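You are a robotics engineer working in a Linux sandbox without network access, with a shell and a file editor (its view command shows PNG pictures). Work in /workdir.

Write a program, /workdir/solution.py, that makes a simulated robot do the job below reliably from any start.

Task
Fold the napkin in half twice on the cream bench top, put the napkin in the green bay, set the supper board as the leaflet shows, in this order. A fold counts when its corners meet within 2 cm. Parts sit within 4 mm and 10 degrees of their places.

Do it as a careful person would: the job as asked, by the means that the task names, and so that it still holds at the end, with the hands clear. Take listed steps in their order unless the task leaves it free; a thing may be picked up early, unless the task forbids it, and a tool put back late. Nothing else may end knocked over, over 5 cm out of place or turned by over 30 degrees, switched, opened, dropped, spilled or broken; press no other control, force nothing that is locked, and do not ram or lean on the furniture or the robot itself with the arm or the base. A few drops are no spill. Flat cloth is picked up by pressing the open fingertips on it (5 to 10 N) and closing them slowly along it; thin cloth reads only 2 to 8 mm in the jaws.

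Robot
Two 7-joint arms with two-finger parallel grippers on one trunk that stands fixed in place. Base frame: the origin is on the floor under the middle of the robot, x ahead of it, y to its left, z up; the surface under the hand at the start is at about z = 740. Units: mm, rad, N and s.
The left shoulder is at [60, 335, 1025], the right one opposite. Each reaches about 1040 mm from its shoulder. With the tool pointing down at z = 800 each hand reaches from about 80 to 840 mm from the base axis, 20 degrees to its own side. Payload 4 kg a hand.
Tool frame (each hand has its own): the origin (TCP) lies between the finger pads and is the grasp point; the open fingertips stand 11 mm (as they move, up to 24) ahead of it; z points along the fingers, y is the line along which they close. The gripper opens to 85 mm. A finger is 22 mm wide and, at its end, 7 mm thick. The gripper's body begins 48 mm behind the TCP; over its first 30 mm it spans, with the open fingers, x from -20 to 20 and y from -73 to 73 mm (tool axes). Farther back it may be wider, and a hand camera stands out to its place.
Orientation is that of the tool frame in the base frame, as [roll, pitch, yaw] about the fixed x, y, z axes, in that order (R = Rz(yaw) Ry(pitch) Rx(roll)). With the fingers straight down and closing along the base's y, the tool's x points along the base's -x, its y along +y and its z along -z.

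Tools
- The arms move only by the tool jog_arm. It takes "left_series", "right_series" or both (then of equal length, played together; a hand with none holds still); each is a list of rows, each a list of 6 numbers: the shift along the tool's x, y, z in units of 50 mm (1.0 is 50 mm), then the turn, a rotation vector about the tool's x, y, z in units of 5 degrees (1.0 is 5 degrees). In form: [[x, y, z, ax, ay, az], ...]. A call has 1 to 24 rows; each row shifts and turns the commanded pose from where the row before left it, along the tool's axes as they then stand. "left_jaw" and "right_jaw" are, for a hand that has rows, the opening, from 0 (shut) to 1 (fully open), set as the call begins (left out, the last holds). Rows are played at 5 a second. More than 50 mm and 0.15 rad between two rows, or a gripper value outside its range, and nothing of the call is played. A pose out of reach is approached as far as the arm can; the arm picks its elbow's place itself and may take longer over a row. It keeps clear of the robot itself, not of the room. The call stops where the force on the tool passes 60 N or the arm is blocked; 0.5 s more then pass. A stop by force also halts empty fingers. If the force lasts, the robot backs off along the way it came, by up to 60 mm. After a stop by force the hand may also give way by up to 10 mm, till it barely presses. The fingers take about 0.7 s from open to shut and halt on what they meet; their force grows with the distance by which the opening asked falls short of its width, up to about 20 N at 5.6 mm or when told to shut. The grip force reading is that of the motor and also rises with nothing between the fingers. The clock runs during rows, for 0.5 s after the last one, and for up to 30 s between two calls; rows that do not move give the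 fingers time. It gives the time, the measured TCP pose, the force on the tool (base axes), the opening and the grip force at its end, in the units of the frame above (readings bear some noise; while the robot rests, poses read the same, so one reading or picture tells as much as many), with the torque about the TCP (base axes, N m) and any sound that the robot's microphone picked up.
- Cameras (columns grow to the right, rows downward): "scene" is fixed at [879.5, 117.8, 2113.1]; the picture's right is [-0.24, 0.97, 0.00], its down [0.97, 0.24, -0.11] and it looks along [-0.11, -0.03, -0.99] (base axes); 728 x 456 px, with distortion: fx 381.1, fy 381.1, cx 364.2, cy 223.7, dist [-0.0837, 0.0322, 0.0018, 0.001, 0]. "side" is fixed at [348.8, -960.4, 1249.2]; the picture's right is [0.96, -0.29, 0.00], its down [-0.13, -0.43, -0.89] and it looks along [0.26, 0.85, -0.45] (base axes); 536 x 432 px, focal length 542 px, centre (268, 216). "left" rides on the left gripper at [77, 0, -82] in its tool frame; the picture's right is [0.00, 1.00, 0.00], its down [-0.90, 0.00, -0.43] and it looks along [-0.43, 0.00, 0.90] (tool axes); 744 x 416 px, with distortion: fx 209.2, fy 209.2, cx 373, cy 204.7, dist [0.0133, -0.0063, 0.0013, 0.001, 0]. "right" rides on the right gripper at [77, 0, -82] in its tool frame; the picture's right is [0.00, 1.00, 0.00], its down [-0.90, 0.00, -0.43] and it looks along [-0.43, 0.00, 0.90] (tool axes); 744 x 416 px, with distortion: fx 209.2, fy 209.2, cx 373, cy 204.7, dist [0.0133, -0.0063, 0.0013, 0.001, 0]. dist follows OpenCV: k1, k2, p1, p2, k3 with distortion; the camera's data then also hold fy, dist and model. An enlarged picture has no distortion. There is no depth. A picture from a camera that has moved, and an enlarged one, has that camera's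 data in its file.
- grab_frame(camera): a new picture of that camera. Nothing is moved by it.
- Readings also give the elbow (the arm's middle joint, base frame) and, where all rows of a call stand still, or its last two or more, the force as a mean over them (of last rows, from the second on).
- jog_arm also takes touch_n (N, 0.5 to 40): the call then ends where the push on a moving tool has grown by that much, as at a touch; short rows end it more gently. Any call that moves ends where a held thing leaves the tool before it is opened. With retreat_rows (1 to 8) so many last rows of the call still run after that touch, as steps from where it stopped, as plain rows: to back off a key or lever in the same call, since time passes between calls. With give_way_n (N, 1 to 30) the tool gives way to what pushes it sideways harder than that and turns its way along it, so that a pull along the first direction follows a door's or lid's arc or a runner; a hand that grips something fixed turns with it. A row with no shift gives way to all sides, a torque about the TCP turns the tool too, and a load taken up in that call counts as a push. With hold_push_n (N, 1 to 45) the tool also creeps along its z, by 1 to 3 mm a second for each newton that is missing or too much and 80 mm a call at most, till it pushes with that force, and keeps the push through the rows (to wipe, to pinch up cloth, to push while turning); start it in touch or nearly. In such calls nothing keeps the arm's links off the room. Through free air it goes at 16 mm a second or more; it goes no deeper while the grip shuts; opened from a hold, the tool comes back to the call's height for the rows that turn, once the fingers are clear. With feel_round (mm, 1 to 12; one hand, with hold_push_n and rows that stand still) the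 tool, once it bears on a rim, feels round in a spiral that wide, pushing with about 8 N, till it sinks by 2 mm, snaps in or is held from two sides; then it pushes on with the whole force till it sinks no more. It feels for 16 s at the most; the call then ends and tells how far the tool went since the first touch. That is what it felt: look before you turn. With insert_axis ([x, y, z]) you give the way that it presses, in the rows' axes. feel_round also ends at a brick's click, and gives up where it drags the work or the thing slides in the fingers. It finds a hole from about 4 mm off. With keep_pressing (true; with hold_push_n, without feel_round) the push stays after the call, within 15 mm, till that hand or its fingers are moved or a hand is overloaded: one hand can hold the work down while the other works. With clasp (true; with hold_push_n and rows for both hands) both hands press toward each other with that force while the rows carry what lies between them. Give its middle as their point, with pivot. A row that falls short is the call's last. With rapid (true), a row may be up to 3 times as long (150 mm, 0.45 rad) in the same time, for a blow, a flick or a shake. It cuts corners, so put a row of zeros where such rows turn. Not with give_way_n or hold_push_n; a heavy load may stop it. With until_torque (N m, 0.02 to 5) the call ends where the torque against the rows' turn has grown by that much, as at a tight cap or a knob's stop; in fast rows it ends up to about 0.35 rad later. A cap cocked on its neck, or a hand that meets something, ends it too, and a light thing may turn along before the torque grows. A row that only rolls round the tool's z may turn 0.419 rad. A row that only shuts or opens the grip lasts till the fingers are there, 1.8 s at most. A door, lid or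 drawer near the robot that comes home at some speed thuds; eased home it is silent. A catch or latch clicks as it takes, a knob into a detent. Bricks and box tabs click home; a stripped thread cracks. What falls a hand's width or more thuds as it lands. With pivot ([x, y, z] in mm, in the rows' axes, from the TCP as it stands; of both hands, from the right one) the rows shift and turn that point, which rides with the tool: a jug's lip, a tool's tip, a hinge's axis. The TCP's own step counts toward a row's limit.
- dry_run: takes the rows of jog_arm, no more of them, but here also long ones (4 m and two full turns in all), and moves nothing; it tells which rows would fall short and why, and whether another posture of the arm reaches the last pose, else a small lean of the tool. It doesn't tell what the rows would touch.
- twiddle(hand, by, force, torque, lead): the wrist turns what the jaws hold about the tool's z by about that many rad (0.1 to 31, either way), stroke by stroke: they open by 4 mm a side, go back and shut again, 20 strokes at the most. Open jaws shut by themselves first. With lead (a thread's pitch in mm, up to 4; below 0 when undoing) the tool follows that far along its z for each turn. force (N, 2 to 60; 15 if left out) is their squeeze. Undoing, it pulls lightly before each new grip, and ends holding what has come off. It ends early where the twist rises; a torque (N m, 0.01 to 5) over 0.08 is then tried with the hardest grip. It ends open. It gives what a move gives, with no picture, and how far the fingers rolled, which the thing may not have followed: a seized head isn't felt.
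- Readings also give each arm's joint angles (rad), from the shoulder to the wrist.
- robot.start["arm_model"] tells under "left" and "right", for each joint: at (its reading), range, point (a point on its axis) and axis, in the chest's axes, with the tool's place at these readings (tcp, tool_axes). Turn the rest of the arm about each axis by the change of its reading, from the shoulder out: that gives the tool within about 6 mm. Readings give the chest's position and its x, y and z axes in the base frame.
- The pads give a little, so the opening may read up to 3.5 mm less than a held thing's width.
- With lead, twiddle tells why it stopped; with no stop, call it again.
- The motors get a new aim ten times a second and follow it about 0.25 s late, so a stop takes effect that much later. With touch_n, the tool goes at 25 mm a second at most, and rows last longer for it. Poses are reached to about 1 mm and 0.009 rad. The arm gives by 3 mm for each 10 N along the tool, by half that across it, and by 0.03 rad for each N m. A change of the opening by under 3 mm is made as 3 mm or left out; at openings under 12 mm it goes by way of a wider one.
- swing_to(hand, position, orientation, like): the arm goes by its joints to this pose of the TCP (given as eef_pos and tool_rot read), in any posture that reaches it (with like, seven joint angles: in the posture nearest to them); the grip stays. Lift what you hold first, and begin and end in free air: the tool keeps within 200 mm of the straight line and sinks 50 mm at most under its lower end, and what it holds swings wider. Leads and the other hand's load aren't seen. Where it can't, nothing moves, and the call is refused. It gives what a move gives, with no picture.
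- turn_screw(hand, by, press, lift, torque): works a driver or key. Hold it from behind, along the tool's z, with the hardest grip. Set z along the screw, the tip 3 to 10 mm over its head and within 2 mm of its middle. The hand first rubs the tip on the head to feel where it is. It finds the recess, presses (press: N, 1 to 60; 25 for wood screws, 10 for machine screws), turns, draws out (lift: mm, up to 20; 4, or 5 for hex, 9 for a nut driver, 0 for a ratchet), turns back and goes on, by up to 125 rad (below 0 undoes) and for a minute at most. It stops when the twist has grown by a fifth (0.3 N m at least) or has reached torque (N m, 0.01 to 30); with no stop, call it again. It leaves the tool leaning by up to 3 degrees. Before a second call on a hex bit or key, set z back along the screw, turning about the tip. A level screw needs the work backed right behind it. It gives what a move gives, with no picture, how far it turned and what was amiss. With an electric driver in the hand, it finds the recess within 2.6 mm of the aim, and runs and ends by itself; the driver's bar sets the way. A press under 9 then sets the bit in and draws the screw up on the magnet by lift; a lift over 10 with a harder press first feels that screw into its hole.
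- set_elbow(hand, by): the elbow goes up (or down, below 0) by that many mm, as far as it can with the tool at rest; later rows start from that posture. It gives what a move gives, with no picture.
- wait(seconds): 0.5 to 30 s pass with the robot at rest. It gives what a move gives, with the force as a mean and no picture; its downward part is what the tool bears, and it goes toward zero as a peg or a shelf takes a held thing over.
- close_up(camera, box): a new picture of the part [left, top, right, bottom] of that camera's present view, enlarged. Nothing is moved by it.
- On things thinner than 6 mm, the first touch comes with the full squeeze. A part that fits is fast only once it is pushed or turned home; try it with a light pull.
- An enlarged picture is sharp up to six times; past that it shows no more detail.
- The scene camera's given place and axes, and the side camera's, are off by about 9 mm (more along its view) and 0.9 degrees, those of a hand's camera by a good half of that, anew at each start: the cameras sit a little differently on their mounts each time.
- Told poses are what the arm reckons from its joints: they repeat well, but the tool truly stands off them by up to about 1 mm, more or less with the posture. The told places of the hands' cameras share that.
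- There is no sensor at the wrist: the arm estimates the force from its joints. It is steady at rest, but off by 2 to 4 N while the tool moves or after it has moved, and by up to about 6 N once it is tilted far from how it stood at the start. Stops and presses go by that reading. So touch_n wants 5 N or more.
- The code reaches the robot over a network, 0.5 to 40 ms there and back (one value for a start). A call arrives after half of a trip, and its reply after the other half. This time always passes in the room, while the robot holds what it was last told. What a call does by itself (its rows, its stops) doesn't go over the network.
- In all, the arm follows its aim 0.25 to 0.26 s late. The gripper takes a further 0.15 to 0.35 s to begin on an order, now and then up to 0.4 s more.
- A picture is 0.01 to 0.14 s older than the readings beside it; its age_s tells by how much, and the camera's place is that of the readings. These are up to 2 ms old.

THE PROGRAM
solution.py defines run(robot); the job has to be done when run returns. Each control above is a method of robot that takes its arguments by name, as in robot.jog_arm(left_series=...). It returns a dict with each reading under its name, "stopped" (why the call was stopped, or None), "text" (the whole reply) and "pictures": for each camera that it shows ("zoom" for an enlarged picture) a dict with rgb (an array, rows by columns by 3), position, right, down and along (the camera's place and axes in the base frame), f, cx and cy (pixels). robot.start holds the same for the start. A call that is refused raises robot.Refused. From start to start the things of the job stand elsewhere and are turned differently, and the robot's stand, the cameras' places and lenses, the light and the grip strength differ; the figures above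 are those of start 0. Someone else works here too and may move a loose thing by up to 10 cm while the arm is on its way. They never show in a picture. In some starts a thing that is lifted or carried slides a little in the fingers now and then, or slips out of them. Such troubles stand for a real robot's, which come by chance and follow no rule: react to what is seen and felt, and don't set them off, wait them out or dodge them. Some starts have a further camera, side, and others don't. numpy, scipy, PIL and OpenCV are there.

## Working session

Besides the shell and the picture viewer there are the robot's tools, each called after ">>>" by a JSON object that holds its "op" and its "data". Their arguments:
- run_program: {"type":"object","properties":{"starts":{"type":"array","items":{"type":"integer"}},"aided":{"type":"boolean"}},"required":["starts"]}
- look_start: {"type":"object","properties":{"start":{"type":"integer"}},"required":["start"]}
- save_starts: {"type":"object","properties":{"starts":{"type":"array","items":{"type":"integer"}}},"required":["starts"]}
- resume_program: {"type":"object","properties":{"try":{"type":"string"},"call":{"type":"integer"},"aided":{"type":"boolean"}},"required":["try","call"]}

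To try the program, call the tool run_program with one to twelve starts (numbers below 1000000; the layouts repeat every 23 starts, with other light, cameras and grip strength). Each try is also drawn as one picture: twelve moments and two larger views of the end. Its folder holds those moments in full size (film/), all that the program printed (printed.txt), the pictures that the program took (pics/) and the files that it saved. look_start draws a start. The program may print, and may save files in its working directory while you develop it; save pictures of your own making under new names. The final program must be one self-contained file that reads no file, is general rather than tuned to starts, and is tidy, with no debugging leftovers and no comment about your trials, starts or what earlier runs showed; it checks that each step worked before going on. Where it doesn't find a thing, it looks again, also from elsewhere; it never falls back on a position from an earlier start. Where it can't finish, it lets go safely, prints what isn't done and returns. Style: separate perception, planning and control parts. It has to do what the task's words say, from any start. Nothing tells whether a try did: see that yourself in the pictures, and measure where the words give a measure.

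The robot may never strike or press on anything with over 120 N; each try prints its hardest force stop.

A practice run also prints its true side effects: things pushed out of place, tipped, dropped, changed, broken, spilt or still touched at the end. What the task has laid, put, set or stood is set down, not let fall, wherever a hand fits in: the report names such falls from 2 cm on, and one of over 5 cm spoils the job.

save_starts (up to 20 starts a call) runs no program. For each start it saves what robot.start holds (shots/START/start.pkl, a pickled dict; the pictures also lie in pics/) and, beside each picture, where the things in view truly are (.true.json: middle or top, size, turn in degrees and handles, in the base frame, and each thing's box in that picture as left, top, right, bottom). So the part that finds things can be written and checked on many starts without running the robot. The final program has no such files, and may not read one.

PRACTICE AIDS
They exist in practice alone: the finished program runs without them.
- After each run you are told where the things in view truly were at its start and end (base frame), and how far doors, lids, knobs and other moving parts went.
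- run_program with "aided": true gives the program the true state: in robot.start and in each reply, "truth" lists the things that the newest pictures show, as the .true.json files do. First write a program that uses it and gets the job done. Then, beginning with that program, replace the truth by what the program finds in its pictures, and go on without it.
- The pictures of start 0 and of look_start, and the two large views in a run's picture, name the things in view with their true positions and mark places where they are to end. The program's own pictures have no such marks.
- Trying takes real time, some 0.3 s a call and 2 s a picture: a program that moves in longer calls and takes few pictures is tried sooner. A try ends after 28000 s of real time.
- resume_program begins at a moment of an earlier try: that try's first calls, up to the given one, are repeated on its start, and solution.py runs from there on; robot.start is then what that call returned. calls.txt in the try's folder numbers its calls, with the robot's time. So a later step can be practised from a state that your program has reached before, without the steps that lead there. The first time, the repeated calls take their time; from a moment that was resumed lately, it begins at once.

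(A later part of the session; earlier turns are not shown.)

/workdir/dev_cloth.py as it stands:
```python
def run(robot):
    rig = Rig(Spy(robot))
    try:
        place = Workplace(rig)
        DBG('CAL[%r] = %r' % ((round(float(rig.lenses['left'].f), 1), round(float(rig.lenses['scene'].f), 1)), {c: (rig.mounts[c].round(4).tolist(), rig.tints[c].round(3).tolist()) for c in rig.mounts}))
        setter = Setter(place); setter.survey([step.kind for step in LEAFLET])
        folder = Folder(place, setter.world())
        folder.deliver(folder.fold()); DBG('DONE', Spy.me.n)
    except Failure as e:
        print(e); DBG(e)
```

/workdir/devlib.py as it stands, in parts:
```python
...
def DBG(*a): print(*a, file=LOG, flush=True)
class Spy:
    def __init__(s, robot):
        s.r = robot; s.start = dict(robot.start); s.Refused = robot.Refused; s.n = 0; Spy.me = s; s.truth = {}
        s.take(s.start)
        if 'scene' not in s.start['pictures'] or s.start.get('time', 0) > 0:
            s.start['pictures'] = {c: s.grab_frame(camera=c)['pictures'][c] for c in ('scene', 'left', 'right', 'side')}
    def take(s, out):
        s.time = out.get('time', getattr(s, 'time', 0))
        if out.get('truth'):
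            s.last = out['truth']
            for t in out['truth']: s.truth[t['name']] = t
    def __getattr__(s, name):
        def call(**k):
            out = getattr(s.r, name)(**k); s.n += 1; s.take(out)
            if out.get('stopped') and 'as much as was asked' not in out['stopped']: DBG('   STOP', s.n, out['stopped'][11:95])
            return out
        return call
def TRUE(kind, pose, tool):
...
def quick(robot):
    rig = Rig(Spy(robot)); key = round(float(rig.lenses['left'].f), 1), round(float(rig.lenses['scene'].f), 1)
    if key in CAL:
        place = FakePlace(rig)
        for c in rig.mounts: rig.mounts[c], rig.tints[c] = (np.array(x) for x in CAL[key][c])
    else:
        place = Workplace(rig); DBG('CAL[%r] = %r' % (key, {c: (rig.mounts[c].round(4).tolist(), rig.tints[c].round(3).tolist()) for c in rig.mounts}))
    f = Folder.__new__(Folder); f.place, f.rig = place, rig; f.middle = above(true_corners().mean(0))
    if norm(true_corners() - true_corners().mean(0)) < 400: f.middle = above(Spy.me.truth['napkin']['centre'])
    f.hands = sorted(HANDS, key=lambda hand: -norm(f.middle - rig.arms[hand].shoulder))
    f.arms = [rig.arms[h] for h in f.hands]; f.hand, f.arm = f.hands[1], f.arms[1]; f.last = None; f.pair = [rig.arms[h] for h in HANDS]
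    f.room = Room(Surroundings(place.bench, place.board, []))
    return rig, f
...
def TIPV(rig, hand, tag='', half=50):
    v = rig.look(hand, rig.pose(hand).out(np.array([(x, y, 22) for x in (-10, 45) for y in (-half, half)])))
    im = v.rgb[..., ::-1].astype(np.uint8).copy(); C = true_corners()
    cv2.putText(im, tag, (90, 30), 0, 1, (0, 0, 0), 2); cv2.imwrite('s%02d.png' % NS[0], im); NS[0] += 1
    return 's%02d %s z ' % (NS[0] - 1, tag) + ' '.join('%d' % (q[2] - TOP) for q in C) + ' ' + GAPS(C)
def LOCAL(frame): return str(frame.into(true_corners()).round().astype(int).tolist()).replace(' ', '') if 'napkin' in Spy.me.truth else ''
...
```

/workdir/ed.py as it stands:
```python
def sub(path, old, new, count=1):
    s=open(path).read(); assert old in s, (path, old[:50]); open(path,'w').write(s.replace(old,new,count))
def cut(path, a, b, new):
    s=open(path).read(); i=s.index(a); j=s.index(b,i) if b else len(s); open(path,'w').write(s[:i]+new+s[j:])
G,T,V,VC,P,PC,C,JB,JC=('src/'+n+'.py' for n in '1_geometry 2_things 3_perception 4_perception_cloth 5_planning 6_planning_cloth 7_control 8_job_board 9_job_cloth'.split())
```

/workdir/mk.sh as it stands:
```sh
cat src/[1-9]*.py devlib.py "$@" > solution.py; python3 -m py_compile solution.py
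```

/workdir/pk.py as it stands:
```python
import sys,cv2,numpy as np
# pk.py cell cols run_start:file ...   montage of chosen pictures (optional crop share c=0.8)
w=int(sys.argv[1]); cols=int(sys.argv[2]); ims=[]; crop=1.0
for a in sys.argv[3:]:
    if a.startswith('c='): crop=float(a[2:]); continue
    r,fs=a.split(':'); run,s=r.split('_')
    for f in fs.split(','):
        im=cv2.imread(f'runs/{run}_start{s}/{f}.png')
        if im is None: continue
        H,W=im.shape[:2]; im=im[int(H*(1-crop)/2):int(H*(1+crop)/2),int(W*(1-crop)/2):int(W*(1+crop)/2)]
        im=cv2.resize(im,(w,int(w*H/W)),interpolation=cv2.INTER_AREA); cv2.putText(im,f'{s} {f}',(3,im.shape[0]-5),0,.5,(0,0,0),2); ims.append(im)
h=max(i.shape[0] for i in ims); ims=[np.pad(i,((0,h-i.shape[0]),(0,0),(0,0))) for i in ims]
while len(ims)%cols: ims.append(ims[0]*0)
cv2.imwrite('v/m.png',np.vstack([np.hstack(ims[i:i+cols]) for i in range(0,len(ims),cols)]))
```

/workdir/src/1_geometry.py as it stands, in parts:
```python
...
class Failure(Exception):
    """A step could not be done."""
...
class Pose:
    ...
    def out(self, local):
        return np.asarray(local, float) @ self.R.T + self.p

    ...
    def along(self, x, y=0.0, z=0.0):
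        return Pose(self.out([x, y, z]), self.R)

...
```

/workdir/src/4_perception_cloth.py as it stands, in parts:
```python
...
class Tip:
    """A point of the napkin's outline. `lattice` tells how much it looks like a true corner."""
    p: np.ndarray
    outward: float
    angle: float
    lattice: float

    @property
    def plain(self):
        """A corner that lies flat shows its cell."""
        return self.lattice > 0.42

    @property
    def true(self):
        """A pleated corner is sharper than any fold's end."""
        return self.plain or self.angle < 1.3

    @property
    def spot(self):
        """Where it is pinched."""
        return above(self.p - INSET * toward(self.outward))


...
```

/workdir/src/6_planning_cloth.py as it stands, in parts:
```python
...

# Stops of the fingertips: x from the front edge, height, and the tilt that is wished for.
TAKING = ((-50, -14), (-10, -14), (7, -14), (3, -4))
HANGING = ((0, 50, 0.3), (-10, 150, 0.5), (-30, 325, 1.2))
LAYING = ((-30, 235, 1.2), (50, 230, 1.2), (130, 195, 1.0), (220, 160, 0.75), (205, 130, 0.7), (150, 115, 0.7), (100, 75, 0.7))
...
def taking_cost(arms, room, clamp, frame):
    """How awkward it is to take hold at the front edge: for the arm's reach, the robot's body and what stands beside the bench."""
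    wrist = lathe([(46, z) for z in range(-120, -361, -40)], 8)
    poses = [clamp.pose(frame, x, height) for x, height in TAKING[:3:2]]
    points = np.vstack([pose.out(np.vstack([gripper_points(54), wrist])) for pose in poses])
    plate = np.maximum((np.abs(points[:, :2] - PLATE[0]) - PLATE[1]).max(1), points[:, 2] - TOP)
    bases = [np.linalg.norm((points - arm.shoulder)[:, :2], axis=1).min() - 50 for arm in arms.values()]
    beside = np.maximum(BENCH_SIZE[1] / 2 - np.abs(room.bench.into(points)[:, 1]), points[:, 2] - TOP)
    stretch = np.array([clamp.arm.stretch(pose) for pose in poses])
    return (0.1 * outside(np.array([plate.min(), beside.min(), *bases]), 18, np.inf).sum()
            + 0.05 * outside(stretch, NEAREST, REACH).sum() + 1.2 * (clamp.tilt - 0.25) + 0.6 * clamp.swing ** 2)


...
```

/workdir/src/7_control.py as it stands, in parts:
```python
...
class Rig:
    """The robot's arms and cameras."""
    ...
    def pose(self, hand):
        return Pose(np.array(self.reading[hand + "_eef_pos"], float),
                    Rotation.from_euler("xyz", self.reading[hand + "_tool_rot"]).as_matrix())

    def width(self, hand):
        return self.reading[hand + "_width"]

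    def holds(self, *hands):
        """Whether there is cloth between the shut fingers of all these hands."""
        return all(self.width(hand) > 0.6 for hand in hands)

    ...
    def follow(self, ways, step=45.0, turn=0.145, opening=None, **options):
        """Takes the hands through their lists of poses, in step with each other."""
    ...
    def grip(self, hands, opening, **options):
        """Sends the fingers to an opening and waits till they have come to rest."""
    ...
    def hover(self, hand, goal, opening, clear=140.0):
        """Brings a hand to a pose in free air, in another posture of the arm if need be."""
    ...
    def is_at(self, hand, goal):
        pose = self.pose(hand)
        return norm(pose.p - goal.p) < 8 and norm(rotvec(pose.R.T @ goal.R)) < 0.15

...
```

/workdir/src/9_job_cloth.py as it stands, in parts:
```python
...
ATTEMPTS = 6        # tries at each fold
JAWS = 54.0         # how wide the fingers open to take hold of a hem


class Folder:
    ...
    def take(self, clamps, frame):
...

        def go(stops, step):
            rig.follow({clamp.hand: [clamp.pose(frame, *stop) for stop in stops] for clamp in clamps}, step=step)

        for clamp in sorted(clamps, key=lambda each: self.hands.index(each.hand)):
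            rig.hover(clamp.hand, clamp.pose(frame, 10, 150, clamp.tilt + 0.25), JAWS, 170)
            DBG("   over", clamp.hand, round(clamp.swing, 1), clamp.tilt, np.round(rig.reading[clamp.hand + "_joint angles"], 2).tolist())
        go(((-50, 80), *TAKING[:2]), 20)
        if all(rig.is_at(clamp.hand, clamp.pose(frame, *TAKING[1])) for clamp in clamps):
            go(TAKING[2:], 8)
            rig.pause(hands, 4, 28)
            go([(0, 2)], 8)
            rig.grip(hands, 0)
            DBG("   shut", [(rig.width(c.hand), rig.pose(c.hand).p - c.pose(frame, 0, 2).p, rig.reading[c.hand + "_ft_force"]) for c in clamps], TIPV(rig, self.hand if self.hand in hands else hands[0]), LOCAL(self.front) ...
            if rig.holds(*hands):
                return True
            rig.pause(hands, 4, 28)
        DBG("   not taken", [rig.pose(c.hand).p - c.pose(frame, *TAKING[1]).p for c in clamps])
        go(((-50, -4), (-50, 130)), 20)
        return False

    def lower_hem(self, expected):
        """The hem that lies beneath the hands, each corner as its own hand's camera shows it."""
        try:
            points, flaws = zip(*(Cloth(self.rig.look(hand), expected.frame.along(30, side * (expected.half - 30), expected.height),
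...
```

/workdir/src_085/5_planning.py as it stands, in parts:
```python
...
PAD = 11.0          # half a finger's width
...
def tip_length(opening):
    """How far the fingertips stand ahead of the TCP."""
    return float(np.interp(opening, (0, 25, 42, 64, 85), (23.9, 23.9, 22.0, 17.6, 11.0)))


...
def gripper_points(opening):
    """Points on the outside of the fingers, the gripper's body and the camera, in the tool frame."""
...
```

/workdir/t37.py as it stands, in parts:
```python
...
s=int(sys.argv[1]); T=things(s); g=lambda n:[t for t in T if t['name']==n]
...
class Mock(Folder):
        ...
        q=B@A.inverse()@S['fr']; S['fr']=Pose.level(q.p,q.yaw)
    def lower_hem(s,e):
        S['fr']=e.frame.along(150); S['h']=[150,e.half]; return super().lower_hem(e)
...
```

```bash
cd /workdir && python3 pk.py 500 3 086_0:s00,s03,s04 086_2:s00,s03,s04; cut -c1-190 runs/086_start7/log.txt | grep -v 'press\|CAL\|   at \|over ' | head -48
```

```text
front (array([  1.4, 240.5,   0. ]), -0.54) [-5.1  0.   0. ]
  station 157.0 56.0 [1.1, 0.8, 0.7, 0.8, 0.8, 0.7, 2.0, 2.3, 2.6, 4.2]
o00 t70 n41 0.36  box 193 199 | -187,307,1 -111,272,6 -125,145,5 -335,298,1 
  hems None
  pull [[49, 38], [140, 168], [300, 246], [477, 230]]
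  pinch [('left', 2.0, 12.3)]
o01 t105 n56 0.63  box 275 287 | -96,349,1 -182,285,1 -120,590,4 165,471,1 
  hems ([[235.0, 350.0], [172.0, 51.0]], (0.0, 0.0))
  slide {'left': [[277, 316], [132, 244]], 'right': [[224, 65], [109, -17]]}
o02 t136 n69 0.79  box 296 301 | -132,290,1 -292,204,1 -274,509,2 37,493,1 
  hems ([[81.0, 267.0], [64.0, -32.0]], (0.0, 0.0))
  slide {'left': [[129, 240], [23, 184]], 'right': [[114, -10], [23, -72]]}
o03 t168 n82 0.80 CUT box 282 301 | -179,236,1 -373,140,-22 -376,452,-18 -70,452,1 
  hem [[-29.0, 209.0], [-31.0, -97.0]] [1. 1.] [[176,-3,1],[-17,-101,-22],[-23,211,-18],[283,214,1]]
   shut [(2.4, array([-3.6, -1.4,  0. ]), [-4.9, 2.2, 0.7]), (2.0, array([-0.1,  0.5, -0.5]), [-1.5, -2.9, -2.2])] s00  z 1 3 2 1  [[176,-3,1],[-7,-99,3],[-13,209,2],[280,216,1]]
TAKEN 91
   hang s01  z 39 328 325 33  [[-56,-86,39],[-35,-100,328],[-39,210,325],[-26,211,33]]
   lower [[44.0, 217.0], [39.0, -88.0]] [4. 1.] s02  z 2 78 75 1  [[33,-91,2],[95,-99,78],[89,210,75],[39,220,1]]
   down [[33,-91,2],[68,-91,20],[68,216,17],[39,221,1]]
o04 t221 n109 0.45  box 143 303 | -322,149,1 -314,152,2 -304,456,7 -314,461,1 10:9 32:13
FOLD1 109 [ 9. 23.  7.] [[33,-91,1],[41,-88,2],[49,216,7],[39,221,1]]
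PEEL 109
  pinch [('left', 2.4, 31.4)]
  station 157.0 56.0 [1.1, 0.8, 0.7, 0.8, 0.8, 0.7, 2.0, 2.3, 2.6, 4.2]
o05 t246 n123 0.22  box 130 195 | -159,310,1 -166,296,1 -182,320,28 -191,291,20 10:16 20:37 21:40 30:42 31:32 32:31
  hems None
  pull [[199, -47], [335, -69], [464, 18], [492, 171]]
  pinch [('left', 2.9, 30.1)]
o06 t276 n138 0.20  box 100 226 | 127,302,1 134,312,4 113,243,19 135,251,5 10:13 20:63 21:74 30:52 31:61 32:27
  hems ([[439.0, -47.0], [524.0, 198.0]], (30.0, 15.0))
  slide {'left': [[415, -7], [381, -38]]}
o07 t290 n147 0.20  box 100 235 | 107,274,1 114,284,2 82,203,19 107,219,6 10:12 20:77 30:55 31:65 32:32
  hems ([[400.0, -73.0], [510.0, 170.0]], (30.0, 15.0))
  slide {'left': [[380, -31], [343, -58]]}
o08 t306 n156 0.20  box 100 236 | 78,242,1 86,252,2 45,171,18 72,186,5 10:13 30:56 31:68 32:34
  hems ([[358.0, -98.0], [493.0, 134.0]], (30.0, 15.0))
  slide {'left': [[447, 125], [448, 171]]}
o09 t323 n165 0.21  box 100 247 | 91,278,1 98,282,1 65,202,17 90,217,5 10:8 30:61 31:66 32:32
  hems None
  pull [[360, 46], [198, 142], [243, 341], [447, 347]]
  pinch [('left', 3.3, 13.1)]
o10 t356 n180 0.21  box 114 212 | 1,585,5 -6,578,1 6,598,18 5,572,1 10:11 20:19 21:29 30:14 31:13 32:31
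  hems None
  pull [[357, 235], [223, 87], [290, -100], [480, -39]]
  pinch [('left', 2.9, 31.9)]
o11 t386 n195 0.22  box 92 249 | 35,151,1 53,146,1 -53,167,19 -30,152,3 10:19 30:66 32:32
  hems None
  pull [[278, -11], [197, 166], [267, 347], [466, 423]]
```

View /workdir/v/m.png

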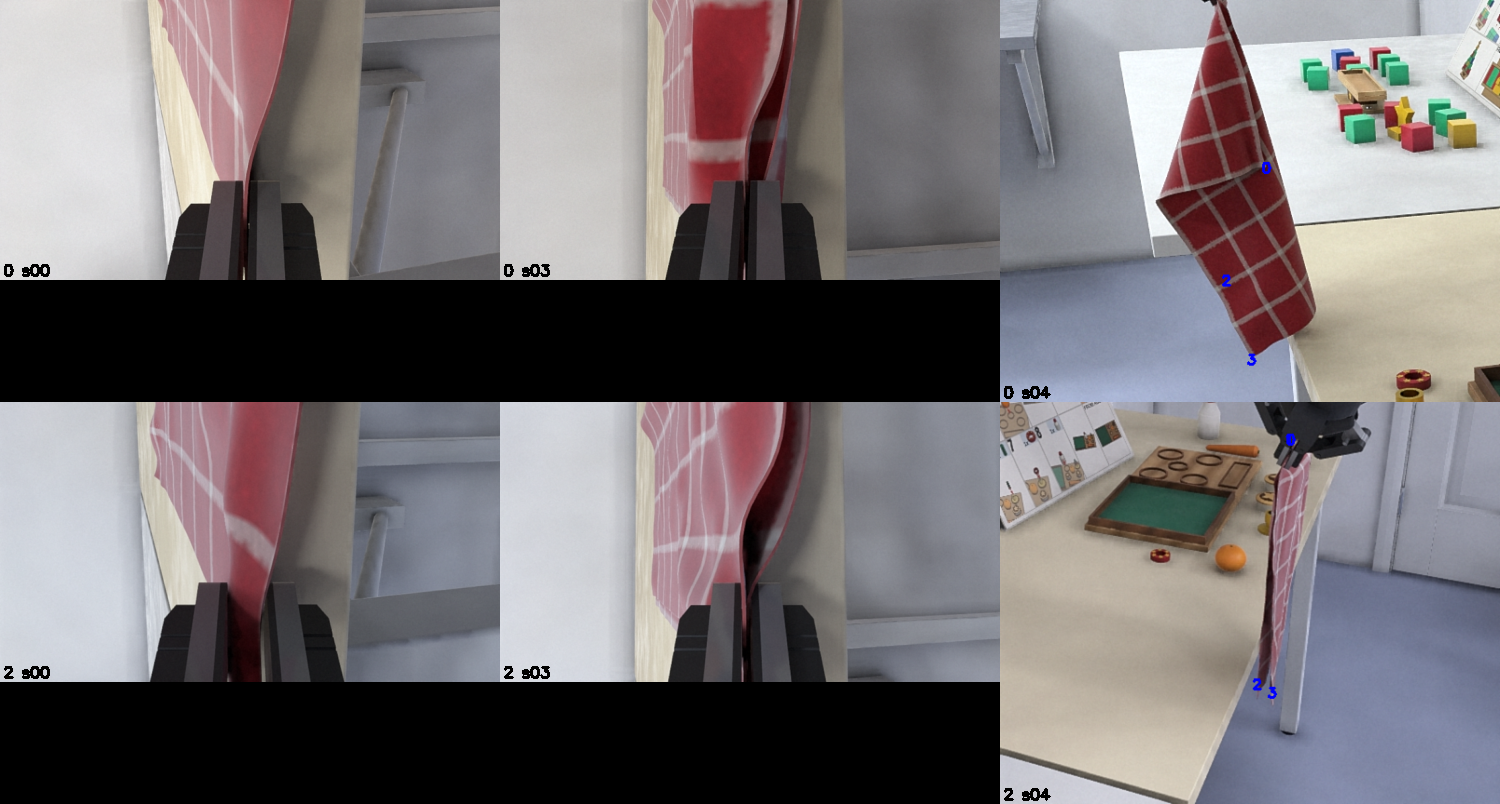

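```bash
cd /workdir && cp -r src src_086 && python3 - <<'EOF'
from ed import *
sub(PC,'''# Stops of the fingertips: x from the front edge, height, and the tilt that is wished for.
TAKING = ((-50, -14), (-10, -14), (7, -14), (3, -4))
''','''# Stops of the lower fingertip: x from the front edge, height, and the opening. It comes in under the
# drooping hem, swings that up till it is level, slides in along it, and stays put as the fingers close.
JAWS = 60.0
ENTERING = ((-60, 60, JAWS), (-60, -38, JAWS), (-16, -38, JAWS))
SCOOPING = ((-2, -38, JAWS), (-2, -27, JAWS), (-5, -19, JAWS), (-9, -12, JAWS), (-12, -6, JAWS), (-4, -6, JAWS))
CLOSING = ((-4, -5, 44), (-4, -3, 28), (-4, -1, 14), (-3, 1, 0))
# Stops of the shut fingertips: x from the front edge, height, and the tilt that is wished for.
''')
sub(PC,'''    @property
    def back(self):
        """How far the middle of the fingertips stays behind a stop's x, so that their corner does."""
        return 3 + PAD * abs(np.sin(self.swing))
''','''    @property
    def back(self):
        """How far the middle of the fingertips stays behind a stop's x, so that their corner does."""
        return 3 + PAD * abs(np.sin(self.swing))

    def under(self, frame, x, height, opening):
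        """The tool's pose with the foremost corner of its lower fingertip at a stop."""
        shut = self.pose(frame, x + 3, height)
        return shut.along(0, np.sign(shut.R[2, 1]) * opening / 2, tip_length(0) - tip_length(opening))
''')
sub(PC,'''    poses = [clamp.pose(frame, x, height) for x, height in TAKING[:3:2]]
    points = np.vstack([pose.out(np.vstack([gripper_points(54), wrist])) for pose in poses])''','''    poses = [clamp.under(frame, *stop) for stop in (ENTERING[1], SCOOPING[0])]
    points = np.vstack([pose.out(np.vstack([gripper_points(JAWS), wrist])) for pose in poses])''')
sub(JC,"JAWS = 54.0         # how wide the fingers open to take hold of a hem\n","")
cut(JC,"        def go(stops, step):","    def lower_hem",'''        def go(stops, step):
            rig.follow({clamp.hand: [clamp.under(frame, *stop) for stop in stops] for clamp in clamps},
                       step=step, opening=stops[-1][2])

        for clamp in sorted(clamps, key=lambda each: self.hands.index(each.hand)):
            rig.hover(clamp.hand, clamp.pose(frame, 10, 150, clamp.tilt + 0.25), JAWS, 170)
            DBG("   over", clamp.hand, round(clamp.swing, 1), clamp.tilt, np.round(rig.reading[clamp.hand + "_joint angles"], 2).tolist())
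        go(ENTERING, 20)
        if all(rig.is_at(clamp.hand, clamp.under(frame, *ENTERING[-1])) for clamp in clamps):
            go(SCOOPING, 5)
            DBG("   scooped", TIPV(rig, self.hand if self.hand in hands else hands[0]), LOCAL(self.front))
            for stop in CLOSING:
                go([stop], 5)
            rig.grip(hands, 0)
            DBG("   shut", [(rig.width(c.hand), rig.pose(c.hand).p - c.pose(frame, 0, 1).p, rig.reading[c.hand + "_ft_force"]) for c in clamps], TIPV(rig, self.hand if self.hand in hands else hands[0]), LOCAL(self.front))
            if rig.holds(*hands):
                return True
            go(CLOSING[1:2], 5)
        DBG("   not taken", [rig.pose(c.hand).p - c.under(frame, *ENTERING[-1]).p for c in clamps])
        go(((-60, -10, JAWS), (-60, 100, JAWS)), 20)
        return False

''')
sub('devlib.py',"            return out\n        return call","            if s.time > LIMIT[0]: LIMIT[0] = 1e9; raise Failure('the dev time limit')\n            return out\n        return call")
sub('devlib.py',"class Spy:","LIMIT = [1e9]\nclass Spy:")
sub('dev_cloth.py',"    rig = Rig(Spy(robot))","    rig = Rig(Spy(robot)); LIMIT[0] = 480")
EOF
sh mk.sh dev_cloth.py && timeout 500 python3 t37.py 0 2>&1 | cut -c1-160 | tail -12; python3 pk.py 440 3 086_7:o03,o04,o05 086_0:o03,o04,o05
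```

```text
   shut [(2.1, array([0., 0., 0.]), [0.0, 0.0, 0.0])]  
   over bay 2.1 0  
   at (0, 22, 0.9) [(0, 2.1)]
   bedded  
   at (-45, 130, 0.9) [(0, 20.0)]

  in bay 109 [24.5 -0.5] 0 2 2 
  slide {'left': [[240, -474], [240, -450]]}
   press 0.0 [(array([  0.,   0., -10.]), [0.0, 0.0, 0.0], 6)]

  in bay 116 [0.5 1. ] 0 -21 2 
mock done 3
```

View /workdir/v/m.png

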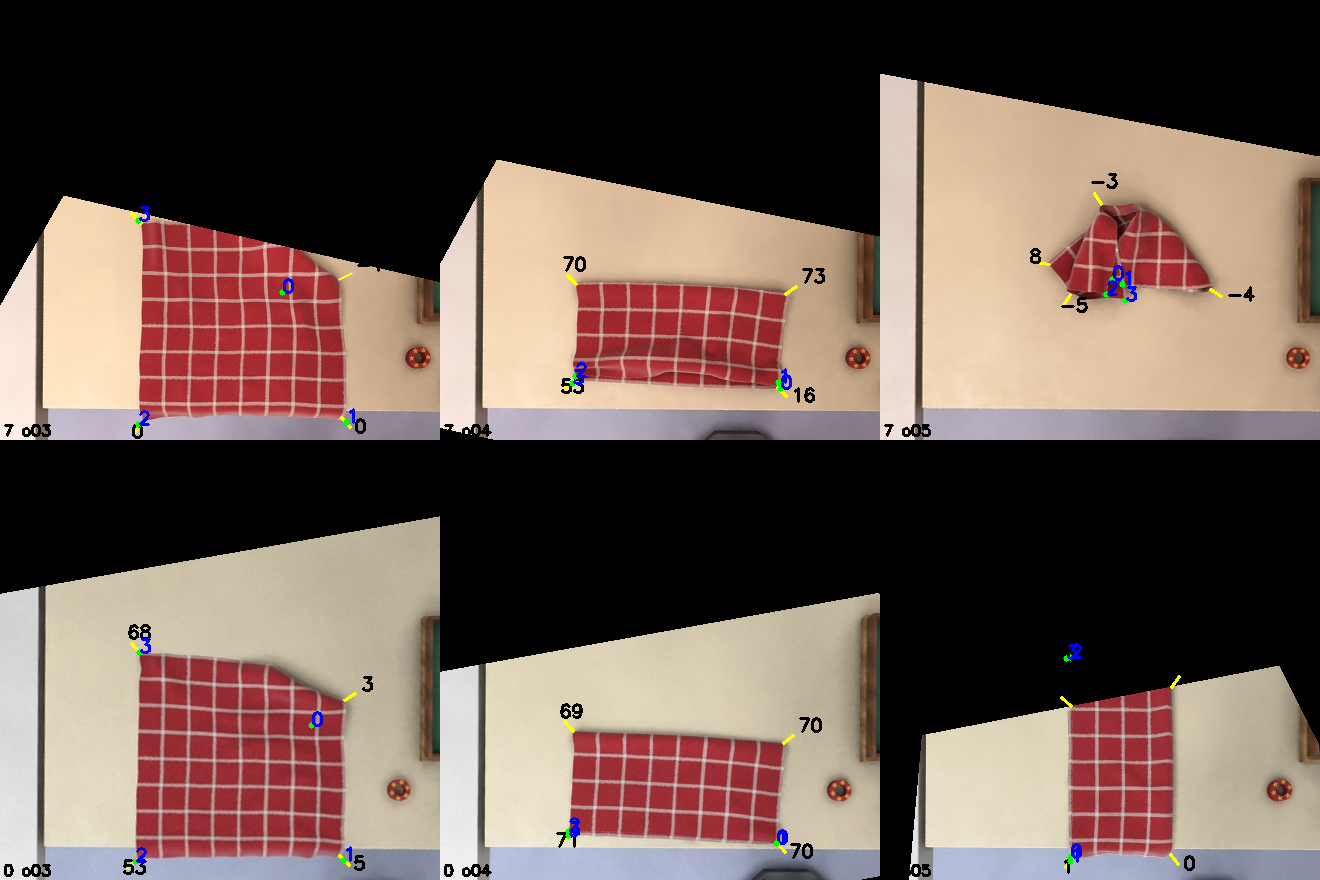

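>>> {"op": "run_program", "data": {"starts": [0,7,3,5,19,11,13,18], "aided": true}}

```text
start 0: the program ran to its end; ended at 354 s after 193 calls; force stops 0; side effects: none; picture: runs/087_start0/film.png
truly, at the start (base frame, mm): napkin middle [689.0, 391.0, 754.0], its own corners [[719.0, 417.0, 740.0], [767.0, 352.0, 741.0], [667.0, 270.0, 744.0], [620.0, 516.0, 741.0]], 35% lying open; cream bench top top [840.0, 130.0, 740.0], turned -90.0 degrees; green bay top [730.0, 60.0, 752.0], turned -90.0 degrees; milk bottle middle [681.0, -400.0, 786.0], turned -165.0 degrees; candle holder middle [556.0, 103.0, 757.0], turned 154.0 degrees; clementine middle [570.0, 15.0, 760.0], turned -110.0 degrees; mince pie middle [563.0, -109.0, 751.0], turned -1.0 degrees; mince pie middle [565.0, -211.0, 751.0], turned -168.0 degrees; candle middle [641.0, -319.0, 766.0], turned 61.0 degrees; candle ring middle [579.0, 197.0, 744.0], turned -71.0 degrees; carrot middle [768.0, -303.0, 749.0], turned 20.0 degrees; candle rest middle [555.0, -290.0, 748.0], turned -90.0 degrees; supper board middle [730.0, -40.0, 753.0], turned -90.0 degrees
truly, at the end (base frame, mm): napkin middle [721.0, 57.0, 757.0], its own corners [[648.0, -12.0, 757.0], [654.0, -19.0, 757.0], [642.0, -22.0, 753.0], [655.0, -33.0, 754.0]], 25% lying open; cream bench top top [840.0, 130.0, 740.0], turned -90.0 degrees; green bay top [730.0, 60.0, 752.0], turned -90.0 degrees; milk bottle middle [681.0, -400.0, 786.0], turned -165.0 degrees; candle holder middle [556.0, 103.0, 757.0], turned 154.0 degrees; clementine middle [570.0, 15.0, 760.0], turned -110.0 degrees; mince pie middle [563.0, -109.0, 751.0], turned -1.0 degrees; mince pie middle [565.0, -211.0, 751.0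], turned -168.0 degrees; candle middle [641.0, -319.0, 766.0], turned 61.0 degrees; candle ring middle [579.0, 197.0, 744.0], turned -71.0 degrees; carrot middle [768.0, -303.0, 749.0], turned 20.0 degrees; supper board middle [730.0, -40.0, 753.0], turned -90.0 degrees; leaflet middle [1025.0, -108.0, 873.0], turned -98.0 degrees

start 7: the program ran to its end; ended at 366 s after 188 calls; force stops 0; side effects: none; picture: runs/087_start7/film.png
truly, at the start (base frame, mm): napkin middle [649.0, 192.0, 755.0], its own corners [[659.0, 237.0, 741.0], [735.0, 202.0, 746.0], [721.0, 75.0, 745.0], [511.0, 228.0, 741.0]], 37% lying open; cream bench top top [840.0, -70.0, 740.0], turned -90.0 degrees; green bay top [730.0, -140.0, 752.0], turned -90.0 degrees; milk bottle middle [568.0, -401.0, 786.0], turned -45.0 degrees; candle holder middle [524.0, -99.0, 757.0], turned -80.0 degrees; clementine middle [558.0, -193.0, 760.0], turned 37.0 degrees; mince pie middle [568.0, -293.0, 751.0], turned -105.0 degrees; mince pie middle [590.0, -588.0, 751.0], turned 111.0 degrees; candle middle [855.0, -500.0, 766.0], turned 33.0 degrees; candle ring middle [570.0, -35.0, 744.0], turned -85.0 degrees; carrot middle [712.0, -516.0, 749.0], turned -10.0 degrees; candle rest middle [555.0, -490.0, 748.0], turned -90.0 degrees; supper board middle [730.0, -240.0, 753.0], turned -90.0 degrees
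truly, at the end (base frame, mm): napkin middle [725.0, -133.0, 756.0], its own corners [[643.0, -63.0, 755.0], [644.0, -69.0, 756.0], [650.0, -58.0, 753.0], [645.0, -60.0, 754.0]], 26% lying open; cream bench top top [840.0, -70.0, 740.0], turned -90.0 degrees; green bay top [730.0, -140.0, 752.0], turned -90.0 degrees; milk bottle middle [568.0, -401.0, 786.0], turned -45.0 degrees; candle holder middle [524.0, -99.0, 757.0], turned -80.0 degrees; clementine middle [558.0, -193.0, 760.0], turned 37.0 degrees; mince pie middle [568.0, -293.0, 751.0], turned -105.0 degrees; mince pie middle [590.0, -588.0, 751.0], turned 111.0 degrees; candle middle [855.0, -500.0, 766.0], turned 33.0 degrees; candle ring middle [570.0, -35.0, 744.0], turned -85.0 degrees; carrot middle [712.0, -516.0, 749.0], turned -10.0 degrees; supper board middle [730.0, -240.0, 753.0], turned -90.0 degrees; leaflet middle [1026.0, -203.0, 873.0], turned -89.0 degrees; candle rest middle [555.0, -490.0, 748.0], turned -90.0 degrees

start 3: the program ran to its end; ended at 475 s after 255 calls; force stops 0; side effects: none; picture: runs/087_start3/film.png
truly, at the start (base frame, mm): napkin middle [642.0, 238.0, 754.0], its own corners [[662.0, 276.0, 741.0], [729.0, 235.0, 741.0], [664.0, 151.0, 741.0], [513.0, 302.0, 741.0]], 36% lying open; cream bench top top [840.0, -20.0, 740.0], turned -90.0 degrees; green bay top [730.0, -90.0, 752.0], turned -90.0 degrees; milk bottle middle [767.0, -539.0, 786.0], turned 11.0 degrees; candle holder middle [565.0, 82.0, 757.0], turned 68.0 degrees; clementine middle [542.0, -185.0, 760.0], turned -102.0 degrees; mince pie middle [561.0, -258.0, 751.0], turned -92.0 degrees; mince pie middle [555.0, -371.0, 751.0], turned -87.0 degrees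; candle middle [657.0, -518.0, 766.0], turned 120.0 degrees; candle ring middle [580.0, -13.0, 744.0], turned -16.0 degrees; carrot middle [715.0, -464.0, 749.0], turned 7.0 degrees; candle rest middle [555.0, -440.0, 748.0], turned -90.0 degrees; supper board middle [730.0, -190.0, 753.0], turned -90.0 degrees
truly, at the end (base frame, mm): napkin middle [729.0, -82.0, 755.0], its own corners [[646.0, -11.0, 766.0], [650.0, -15.0, 763.0], [660.0, -9.0, 753.0], [663.0, -5.0, 753.0]], 27% lying open; cream bench top top [840.0, -20.0, 740.0], turned -90.0 degrees; green bay top [730.0, -90.0, 752.0], turned -90.0 degrees; milk bottle middle [767.0, -539.0, 786.0], turned 11.0 degrees; candle holder middle [565.0, 82.0, 757.0], turned 68.0 degrees; clementine middle [542.0, -185.0, 760.0], turned -102.0 degrees; mince pie middle [561.0, -258.0, 751.0], turned -92.0 degrees; mince pie middle [555.0, -371.0, 751.0], turned -87.0 degrees; candle middle [657.0, -518.0, 766.0], turned 120.0 degrees; candle ring middle [580.0, -13.0, 744.0], turned -16.0 degrees; carrot middle [715.0, -464.0, 749.0], turned 7.0 degrees; supper board middle [730.0, -190.0, 753.0], turned -90.0 degrees; leaflet middle [1029.0, -94.0, 873.0], turned -89.0 degrees; candle rest middle [555.0, -440.0, 748.0], turned -90.0 degrees

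start 5: the program ran to its end; ended at 197 s after 105 calls; force stops 0; side effects: none; picture: runs/087_start5/film.png
truly, at the start (base frame, mm): napkin middle [753.0, -354.0, 755.0], its own corners [[804.0, -353.0, 741.0], [780.0, -435.0, 741.0], [687.0, -448.0, 741.0], [738.0, -213.0, 742.0]], 36% lying open; cream bench top top [651.0, -608.0, 740.0], turned -135.0 degrees; green bay top [523.0, -580.0, 752.0], turned -135.0 degrees; milk bottle middle [167.0, -833.0, 786.0], turned 16.0 degrees; candle holder middle [401.0, -449.0, 757.0], turned -133.0 degrees; clementine middle [351.0, -497.0, 760.0], turned -149.0 degrees; mince pie middle [269.0, -593.0, 751.0], turned -19.0 degrees; mince pie middle [109.0, -776.0, 751.0], turned 119.0 degrees; candle middle [243.0, -671.0, 766.0], turned 54.0 degrees; candle ring middle [484.0, -370.0, 744.0], turned 135.0 degrees; carrot middle [304.0, -891.0, 749.0], turned -49.0 degrees; candle rest middle [152.0, -704.0, 748.0], turned -135.0 degrees
truly, at the end (base frame, mm): napkin middle [702.0, -244.0, 741.0], its own corners [[671.0, -379.0, 741.0], [489.0, -247.0, 718.0], [712.0, -25.0, 728.0], [921.0, -254.0, 741.0]], 90% lying open; cream bench top top [651.0, -608.0, 740.0], turned -135.0 degrees; green bay top [523.0, -580.0, 752.0], turned -135.0 degrees; milk bottle middle [167.0, -833.0, 786.0], turned 16.0 degrees; candle holder middle [401.0, -449.0, 757.0], turned -133.0 degrees; clementine middle [351.0, -497.0, 760.0], turned -149.0 degrees; mince pie middle [269.0, -593.0, 751.0], turned -19.0 degrees; mince pie middle [109.0, -776.0, 751.0], turned 119.0 degrees; candle middle [243.0, -671.0, 766.0], turned 54.0 degrees; candle ring middle [484.0, -370.0, 744.0], turned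 135.0 degrees; carrot middle [304.0, -891.0, 749.0], turned -49.0 degrees
the napkin is out of reach

start 19: the program ran to its end; ended at 395 s after 217 calls; force stops 0; side effects: none; picture: runs/087_start19/film.png
truly, at the start (base frame, mm): napkin middle [673.0, -253.0, 755.0], its own corners [[713.0, -270.0, 741.0], [672.0, -335.0, 744.0], [583.0, -325.0, 741.0], [705.0, -115.0, 743.0]], 33% lying open; cream bench top top [615.0, -573.0, 740.0], turned -135.0 degrees; green bay top [488.0, -544.0, 752.0], turned -135.0 degrees; milk bottle middle [234.0, -914.0, 786.0], turned 90.0 degrees; candle holder middle [387.0, -404.0, 757.0], turned -137.0 degrees; clementine middle [302.0, -497.0, 760.0], turned -101.0 degrees; mince pie middle [97.0, -780.0, 751.0], turned -143.0 degrees; mince pie middle [205.0, -598.0, 751.0], turned -124.0 degrees; candle middle [335.0, -950.0, 766.0], turned -99.0 degrees; candle ring middle [519.0, -333.0, 744.0], turned 3.0 degrees; carrot middle [244.0, -808.0, 749.0], turned -32.0 degrees; candle rest middle [117.0, -668.0, 748.0], turned -135.0 degrees
truly, at the end (base frame, mm): napkin middle [638.0, -114.0, 739.0], its own corners [[496.0, -200.0, 741.0], [568.0, -265.0, 743.0], [783.0, -35.0, 742.0], [714.0, 28.0, 740.0]], 48% lying open; cream bench top top [615.0, -573.0, 740.0], turned -135.0 degrees; green bay top [488.0, -544.0, 752.0], turned -135.0 degrees; milk bottle middle [234.0, -914.0, 786.0], turned 90.0 degrees; candle holder middle [387.0, -404.0, 757.0], turned -137.0 degrees; clementine middle [302.0, -497.0, 760.0], turned -101.0 degrees; mince pie middle [97.0, -780.0, 751.0], turned -143.0 degrees; mince pie middle [205.0, -598.0, 751.0], turned -124.0 degrees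; candle middle [335.0, -950.0, 766.0], turned -99.0 degrees; candle ring middle [519.0, -333.0, 744.0], turned 3.0 degrees; carrot middle [244.0, -808.0, 749.0], turned -32.0 degrees
the napkin is out of reach

start 11: the program ran to its end; ended at 387 s after 203 calls; force stops 1, the hardest at 69 N; side effects: none; picture: runs/087_start11/film.png
truly, at the start (base frame, mm): napkin middle [694.0, 276.0, 755.0], its own corners [[724.0, 315.0, 741.0], [779.0, 255.0, 745.0], [718.0, 152.0, 743.0], [599.0, 364.0, 741.0]], 33% lying open; cream bench top top [840.0, 30.0, 740.0], turned -90.0 degrees; green bay top [730.0, -40.0, 752.0], turned -90.0 degrees; milk bottle middle [604.0, -476.0, 786.0], turned 127.0 degrees; candle holder middle [582.0, -57.0, 757.0], turned 175.0 degrees; clementine middle [544.0, -134.0, 760.0], turned -94.0 degrees; mince pie middle [569.0, -215.0, 751.0], turned 65.0 degrees; mince pie middle [552.0, -315.0, 751.0], turned 88.0 degrees; candle middle [772.0, -388.0, 766.0], turned 94.0 degrees; candle ring middle [560.0, 22.0, 744.0], turned 45.0 degrees; carrot middle [710.0, -460.0, 749.0], turned 9.0 degrees; candle rest middle [555.0, -390.0, 748.0], turned -90.0 degrees; supper board middle [730.0, -140.0, 753.0], turned -90.0 degrees
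truly, at the end (base frame, mm): napkin middle [725.0, -33.0, 756.0], its own corners [[643.0, 34.0, 756.0], [645.0, 31.0, 757.0], [648.0, 44.0, 753.0], [642.0, 34.0, 755.0]], 26% lying open; cream bench top top [840.0, 30.0, 740.0], turned -90.0 degrees; green bay top [730.0, -40.0, 752.0], turned -90.0 degrees; milk bottle middle [604.0, -476.0, 786.0], turned 127.0 degrees; candle holder middle [582.0, -57.0, 757.0], turned 175.0 degrees; clementine middle [544.0, -134.0, 760.0], turned -94.0 degrees; mince pie middle [569.0, -215.0, 751.0], turned 65.0 degrees; mince pie middle [552.0, -315.0, 751.0], turned 88.0 degrees; candle middle [772.0, -388.0, 766.0], turned 94.0 degrees; candle ring middle [560.0, 22.0, 744.0], turned 45.0 degrees; carrot middle [710.0, -460.0, 749.0], turned 9.0 degrees; supper board middle [730.0, -140.0, 753.0], turned -90.0 degrees; leaflet middle [994.0, -155.0, 873.0], turned -86.0 degrees; candle rest middle [555.0, -390.0, 748.0], turned -90.0 degrees

start 13: the program ran to its end; ended at 481 s after 251 calls; force stops 0; side effects: none; picture: runs/087_start13/film.png
truly, at the start (base frame, mm): napkin middle [662.0, 179.0, 755.0], its own corners [[688.0, 211.0, 741.0], [744.0, 184.0, 755.0], [686.0, 71.0, 741.0], [555.0, 270.0, 741.0]], 36% lying open; cream bench top top [840.0, -20.0, 740.0], turned -90.0 degrees; green bay top [730.0, -90.0, 752.0], turned -90.0 degrees; milk bottle middle [762.0, -494.0, 786.0], turned 173.0 degrees; candle holder middle [526.0, -106.0, 757.0], turned 55.0 degrees; clementine middle [568.0, -190.0, 760.0], turned 46.0 degrees; mince pie middle [555.0, -358.0, 751.0], turned 1.0 degrees; mince pie middle [650.0, -544.0, 751.0], turned 27.0 degrees; candle middle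 [574.0, -266.0, 766.0], turned 143.0 degrees; candle ring middle [516.0, 31.0, 744.0], turned 169.0 degrees; carrot middle [649.0, -446.0, 749.0], turned -3.0 degrees; candle rest middle [555.0, -440.0, 748.0], turned -90.0 degrees; supper board middle [730.0, -190.0, 753.0], turned -90.0 degrees
truly, at the end (base frame, mm): napkin middle [539.0, 329.0, 742.0], its own corners [[468.0, 184.0, 681.0], [500.0, 198.0, 747.0], [597.0, 489.0, 741.0], [478.0, 490.0, 714.0]], 39% lying open; cream bench top top [840.0, -20.0, 740.0], turned -90.0 degrees; green bay top [730.0, -90.0, 752.0], turned -90.0 degrees; milk bottle middle [762.0, -494.0, 786.0], turned 173.0 degrees; candle holder middle [526.0, -106.0, 757.0], turned 55.0 degrees; clementine middle [568.0, -190.0, 760.0], turned 46.0 degrees; mince pie middle [555.0, -358.0, 751.0], turned 1.0 degrees; mince pie middle [650.0, -544.0, 751.0], turned 27.0 degrees; candle middle [574.0, -266.0, 766.0], turned 143.0 degrees; candle ring middle [516.0, 31.0, 744.0], turned 169.0 degrees; carrot middle [649.0, -446.0, 749.0], turned -3.0 degrees
the dev time limit

start 18: the program ran to its end; ended at 412 s after 221 calls; force stops 0; side effects: none; picture: runs/087_start18/film.png
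truly, at the start (base frame, mm): napkin middle [682.0, 228.0, 756.0], its own corners [[714.0, 276.0, 741.0], [754.0, 191.0, 743.0], [693.0, 154.0, 741.0], [586.0, 336.0, 741.0]], 33% lying open; cream bench top top [840.0, -70.0, 740.0], turned -90.0 degrees; green bay top [730.0, -140.0, 752.0], turned -90.0 degrees; milk bottle middle [878.0, -549.0, 786.0], turned 5.0 degrees; candle holder middle [545.0, -153.0, 757.0], turned 11.0 degrees; clementine middle [553.0, -233.0, 760.0], turned -90.0 degrees; mince pie middle [537.0, -352.0, 751.0], turned -63.0 degrees; mince pie middle [782.0, -513.0, 751.0], turned 120.0 degrees; candle middle [610.0, -549.0, 766.0], turned -123.0 degrees; candle ring middle [545.0, 40.0, 744.0], turned 165.0 degrees; carrot middle [656.0, -494.0, 749.0], turned 1.0 degrees; candle rest middle [555.0, -490.0, 748.0], turned -90.0 degrees; supper board middle [730.0, -240.0, 753.0], turned -90.0 degrees
truly, at the end (base frame, mm): napkin middle [712.0, -102.0, 770.0], its own corners [[695.0, -25.0, 787.0], [687.0, -27.0, 785.0], [698.0, -13.0, 781.0], [689.0, -18.0, 782.0]], 16% lying open; cream bench top top [840.0, -70.0, 740.0], turned -90.0 degrees; green bay top [730.0, -140.0, 752.0], turned -90.0 degrees; milk bottle middle [878.0, -549.0, 786.0], turned 5.0 degrees; candle holder middle [545.0, -153.0, 757.0], turned 11.0 degrees; clementine middle [553.0, -233.0, 760.0], turned -90.0 degrees; mince pie middle [537.0, -352.0, 751.0], turned -63.0 degrees; mince pie middle [782.0, -513.0, 751.0], turned 120.0 degrees; candle middle [610.0, -549.0, 766.0], turned -123.0 degrees; candle ring middle [545.0, 40.0, 744.0], turned 165.0 degrees; carrot middle [656.0, -494.0, 749.0], turned 1.0 degrees; supper board middle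 [730.0, -240.0, 753.0], turned -90.0 degrees; leaflet middle [997.0, -289.0, 873.0], turned -86.0 degrees; candle rest middle [555.0, -490.0, 748.0], turned -90.0 degrees
the napkin does not lie folded in the bay
```

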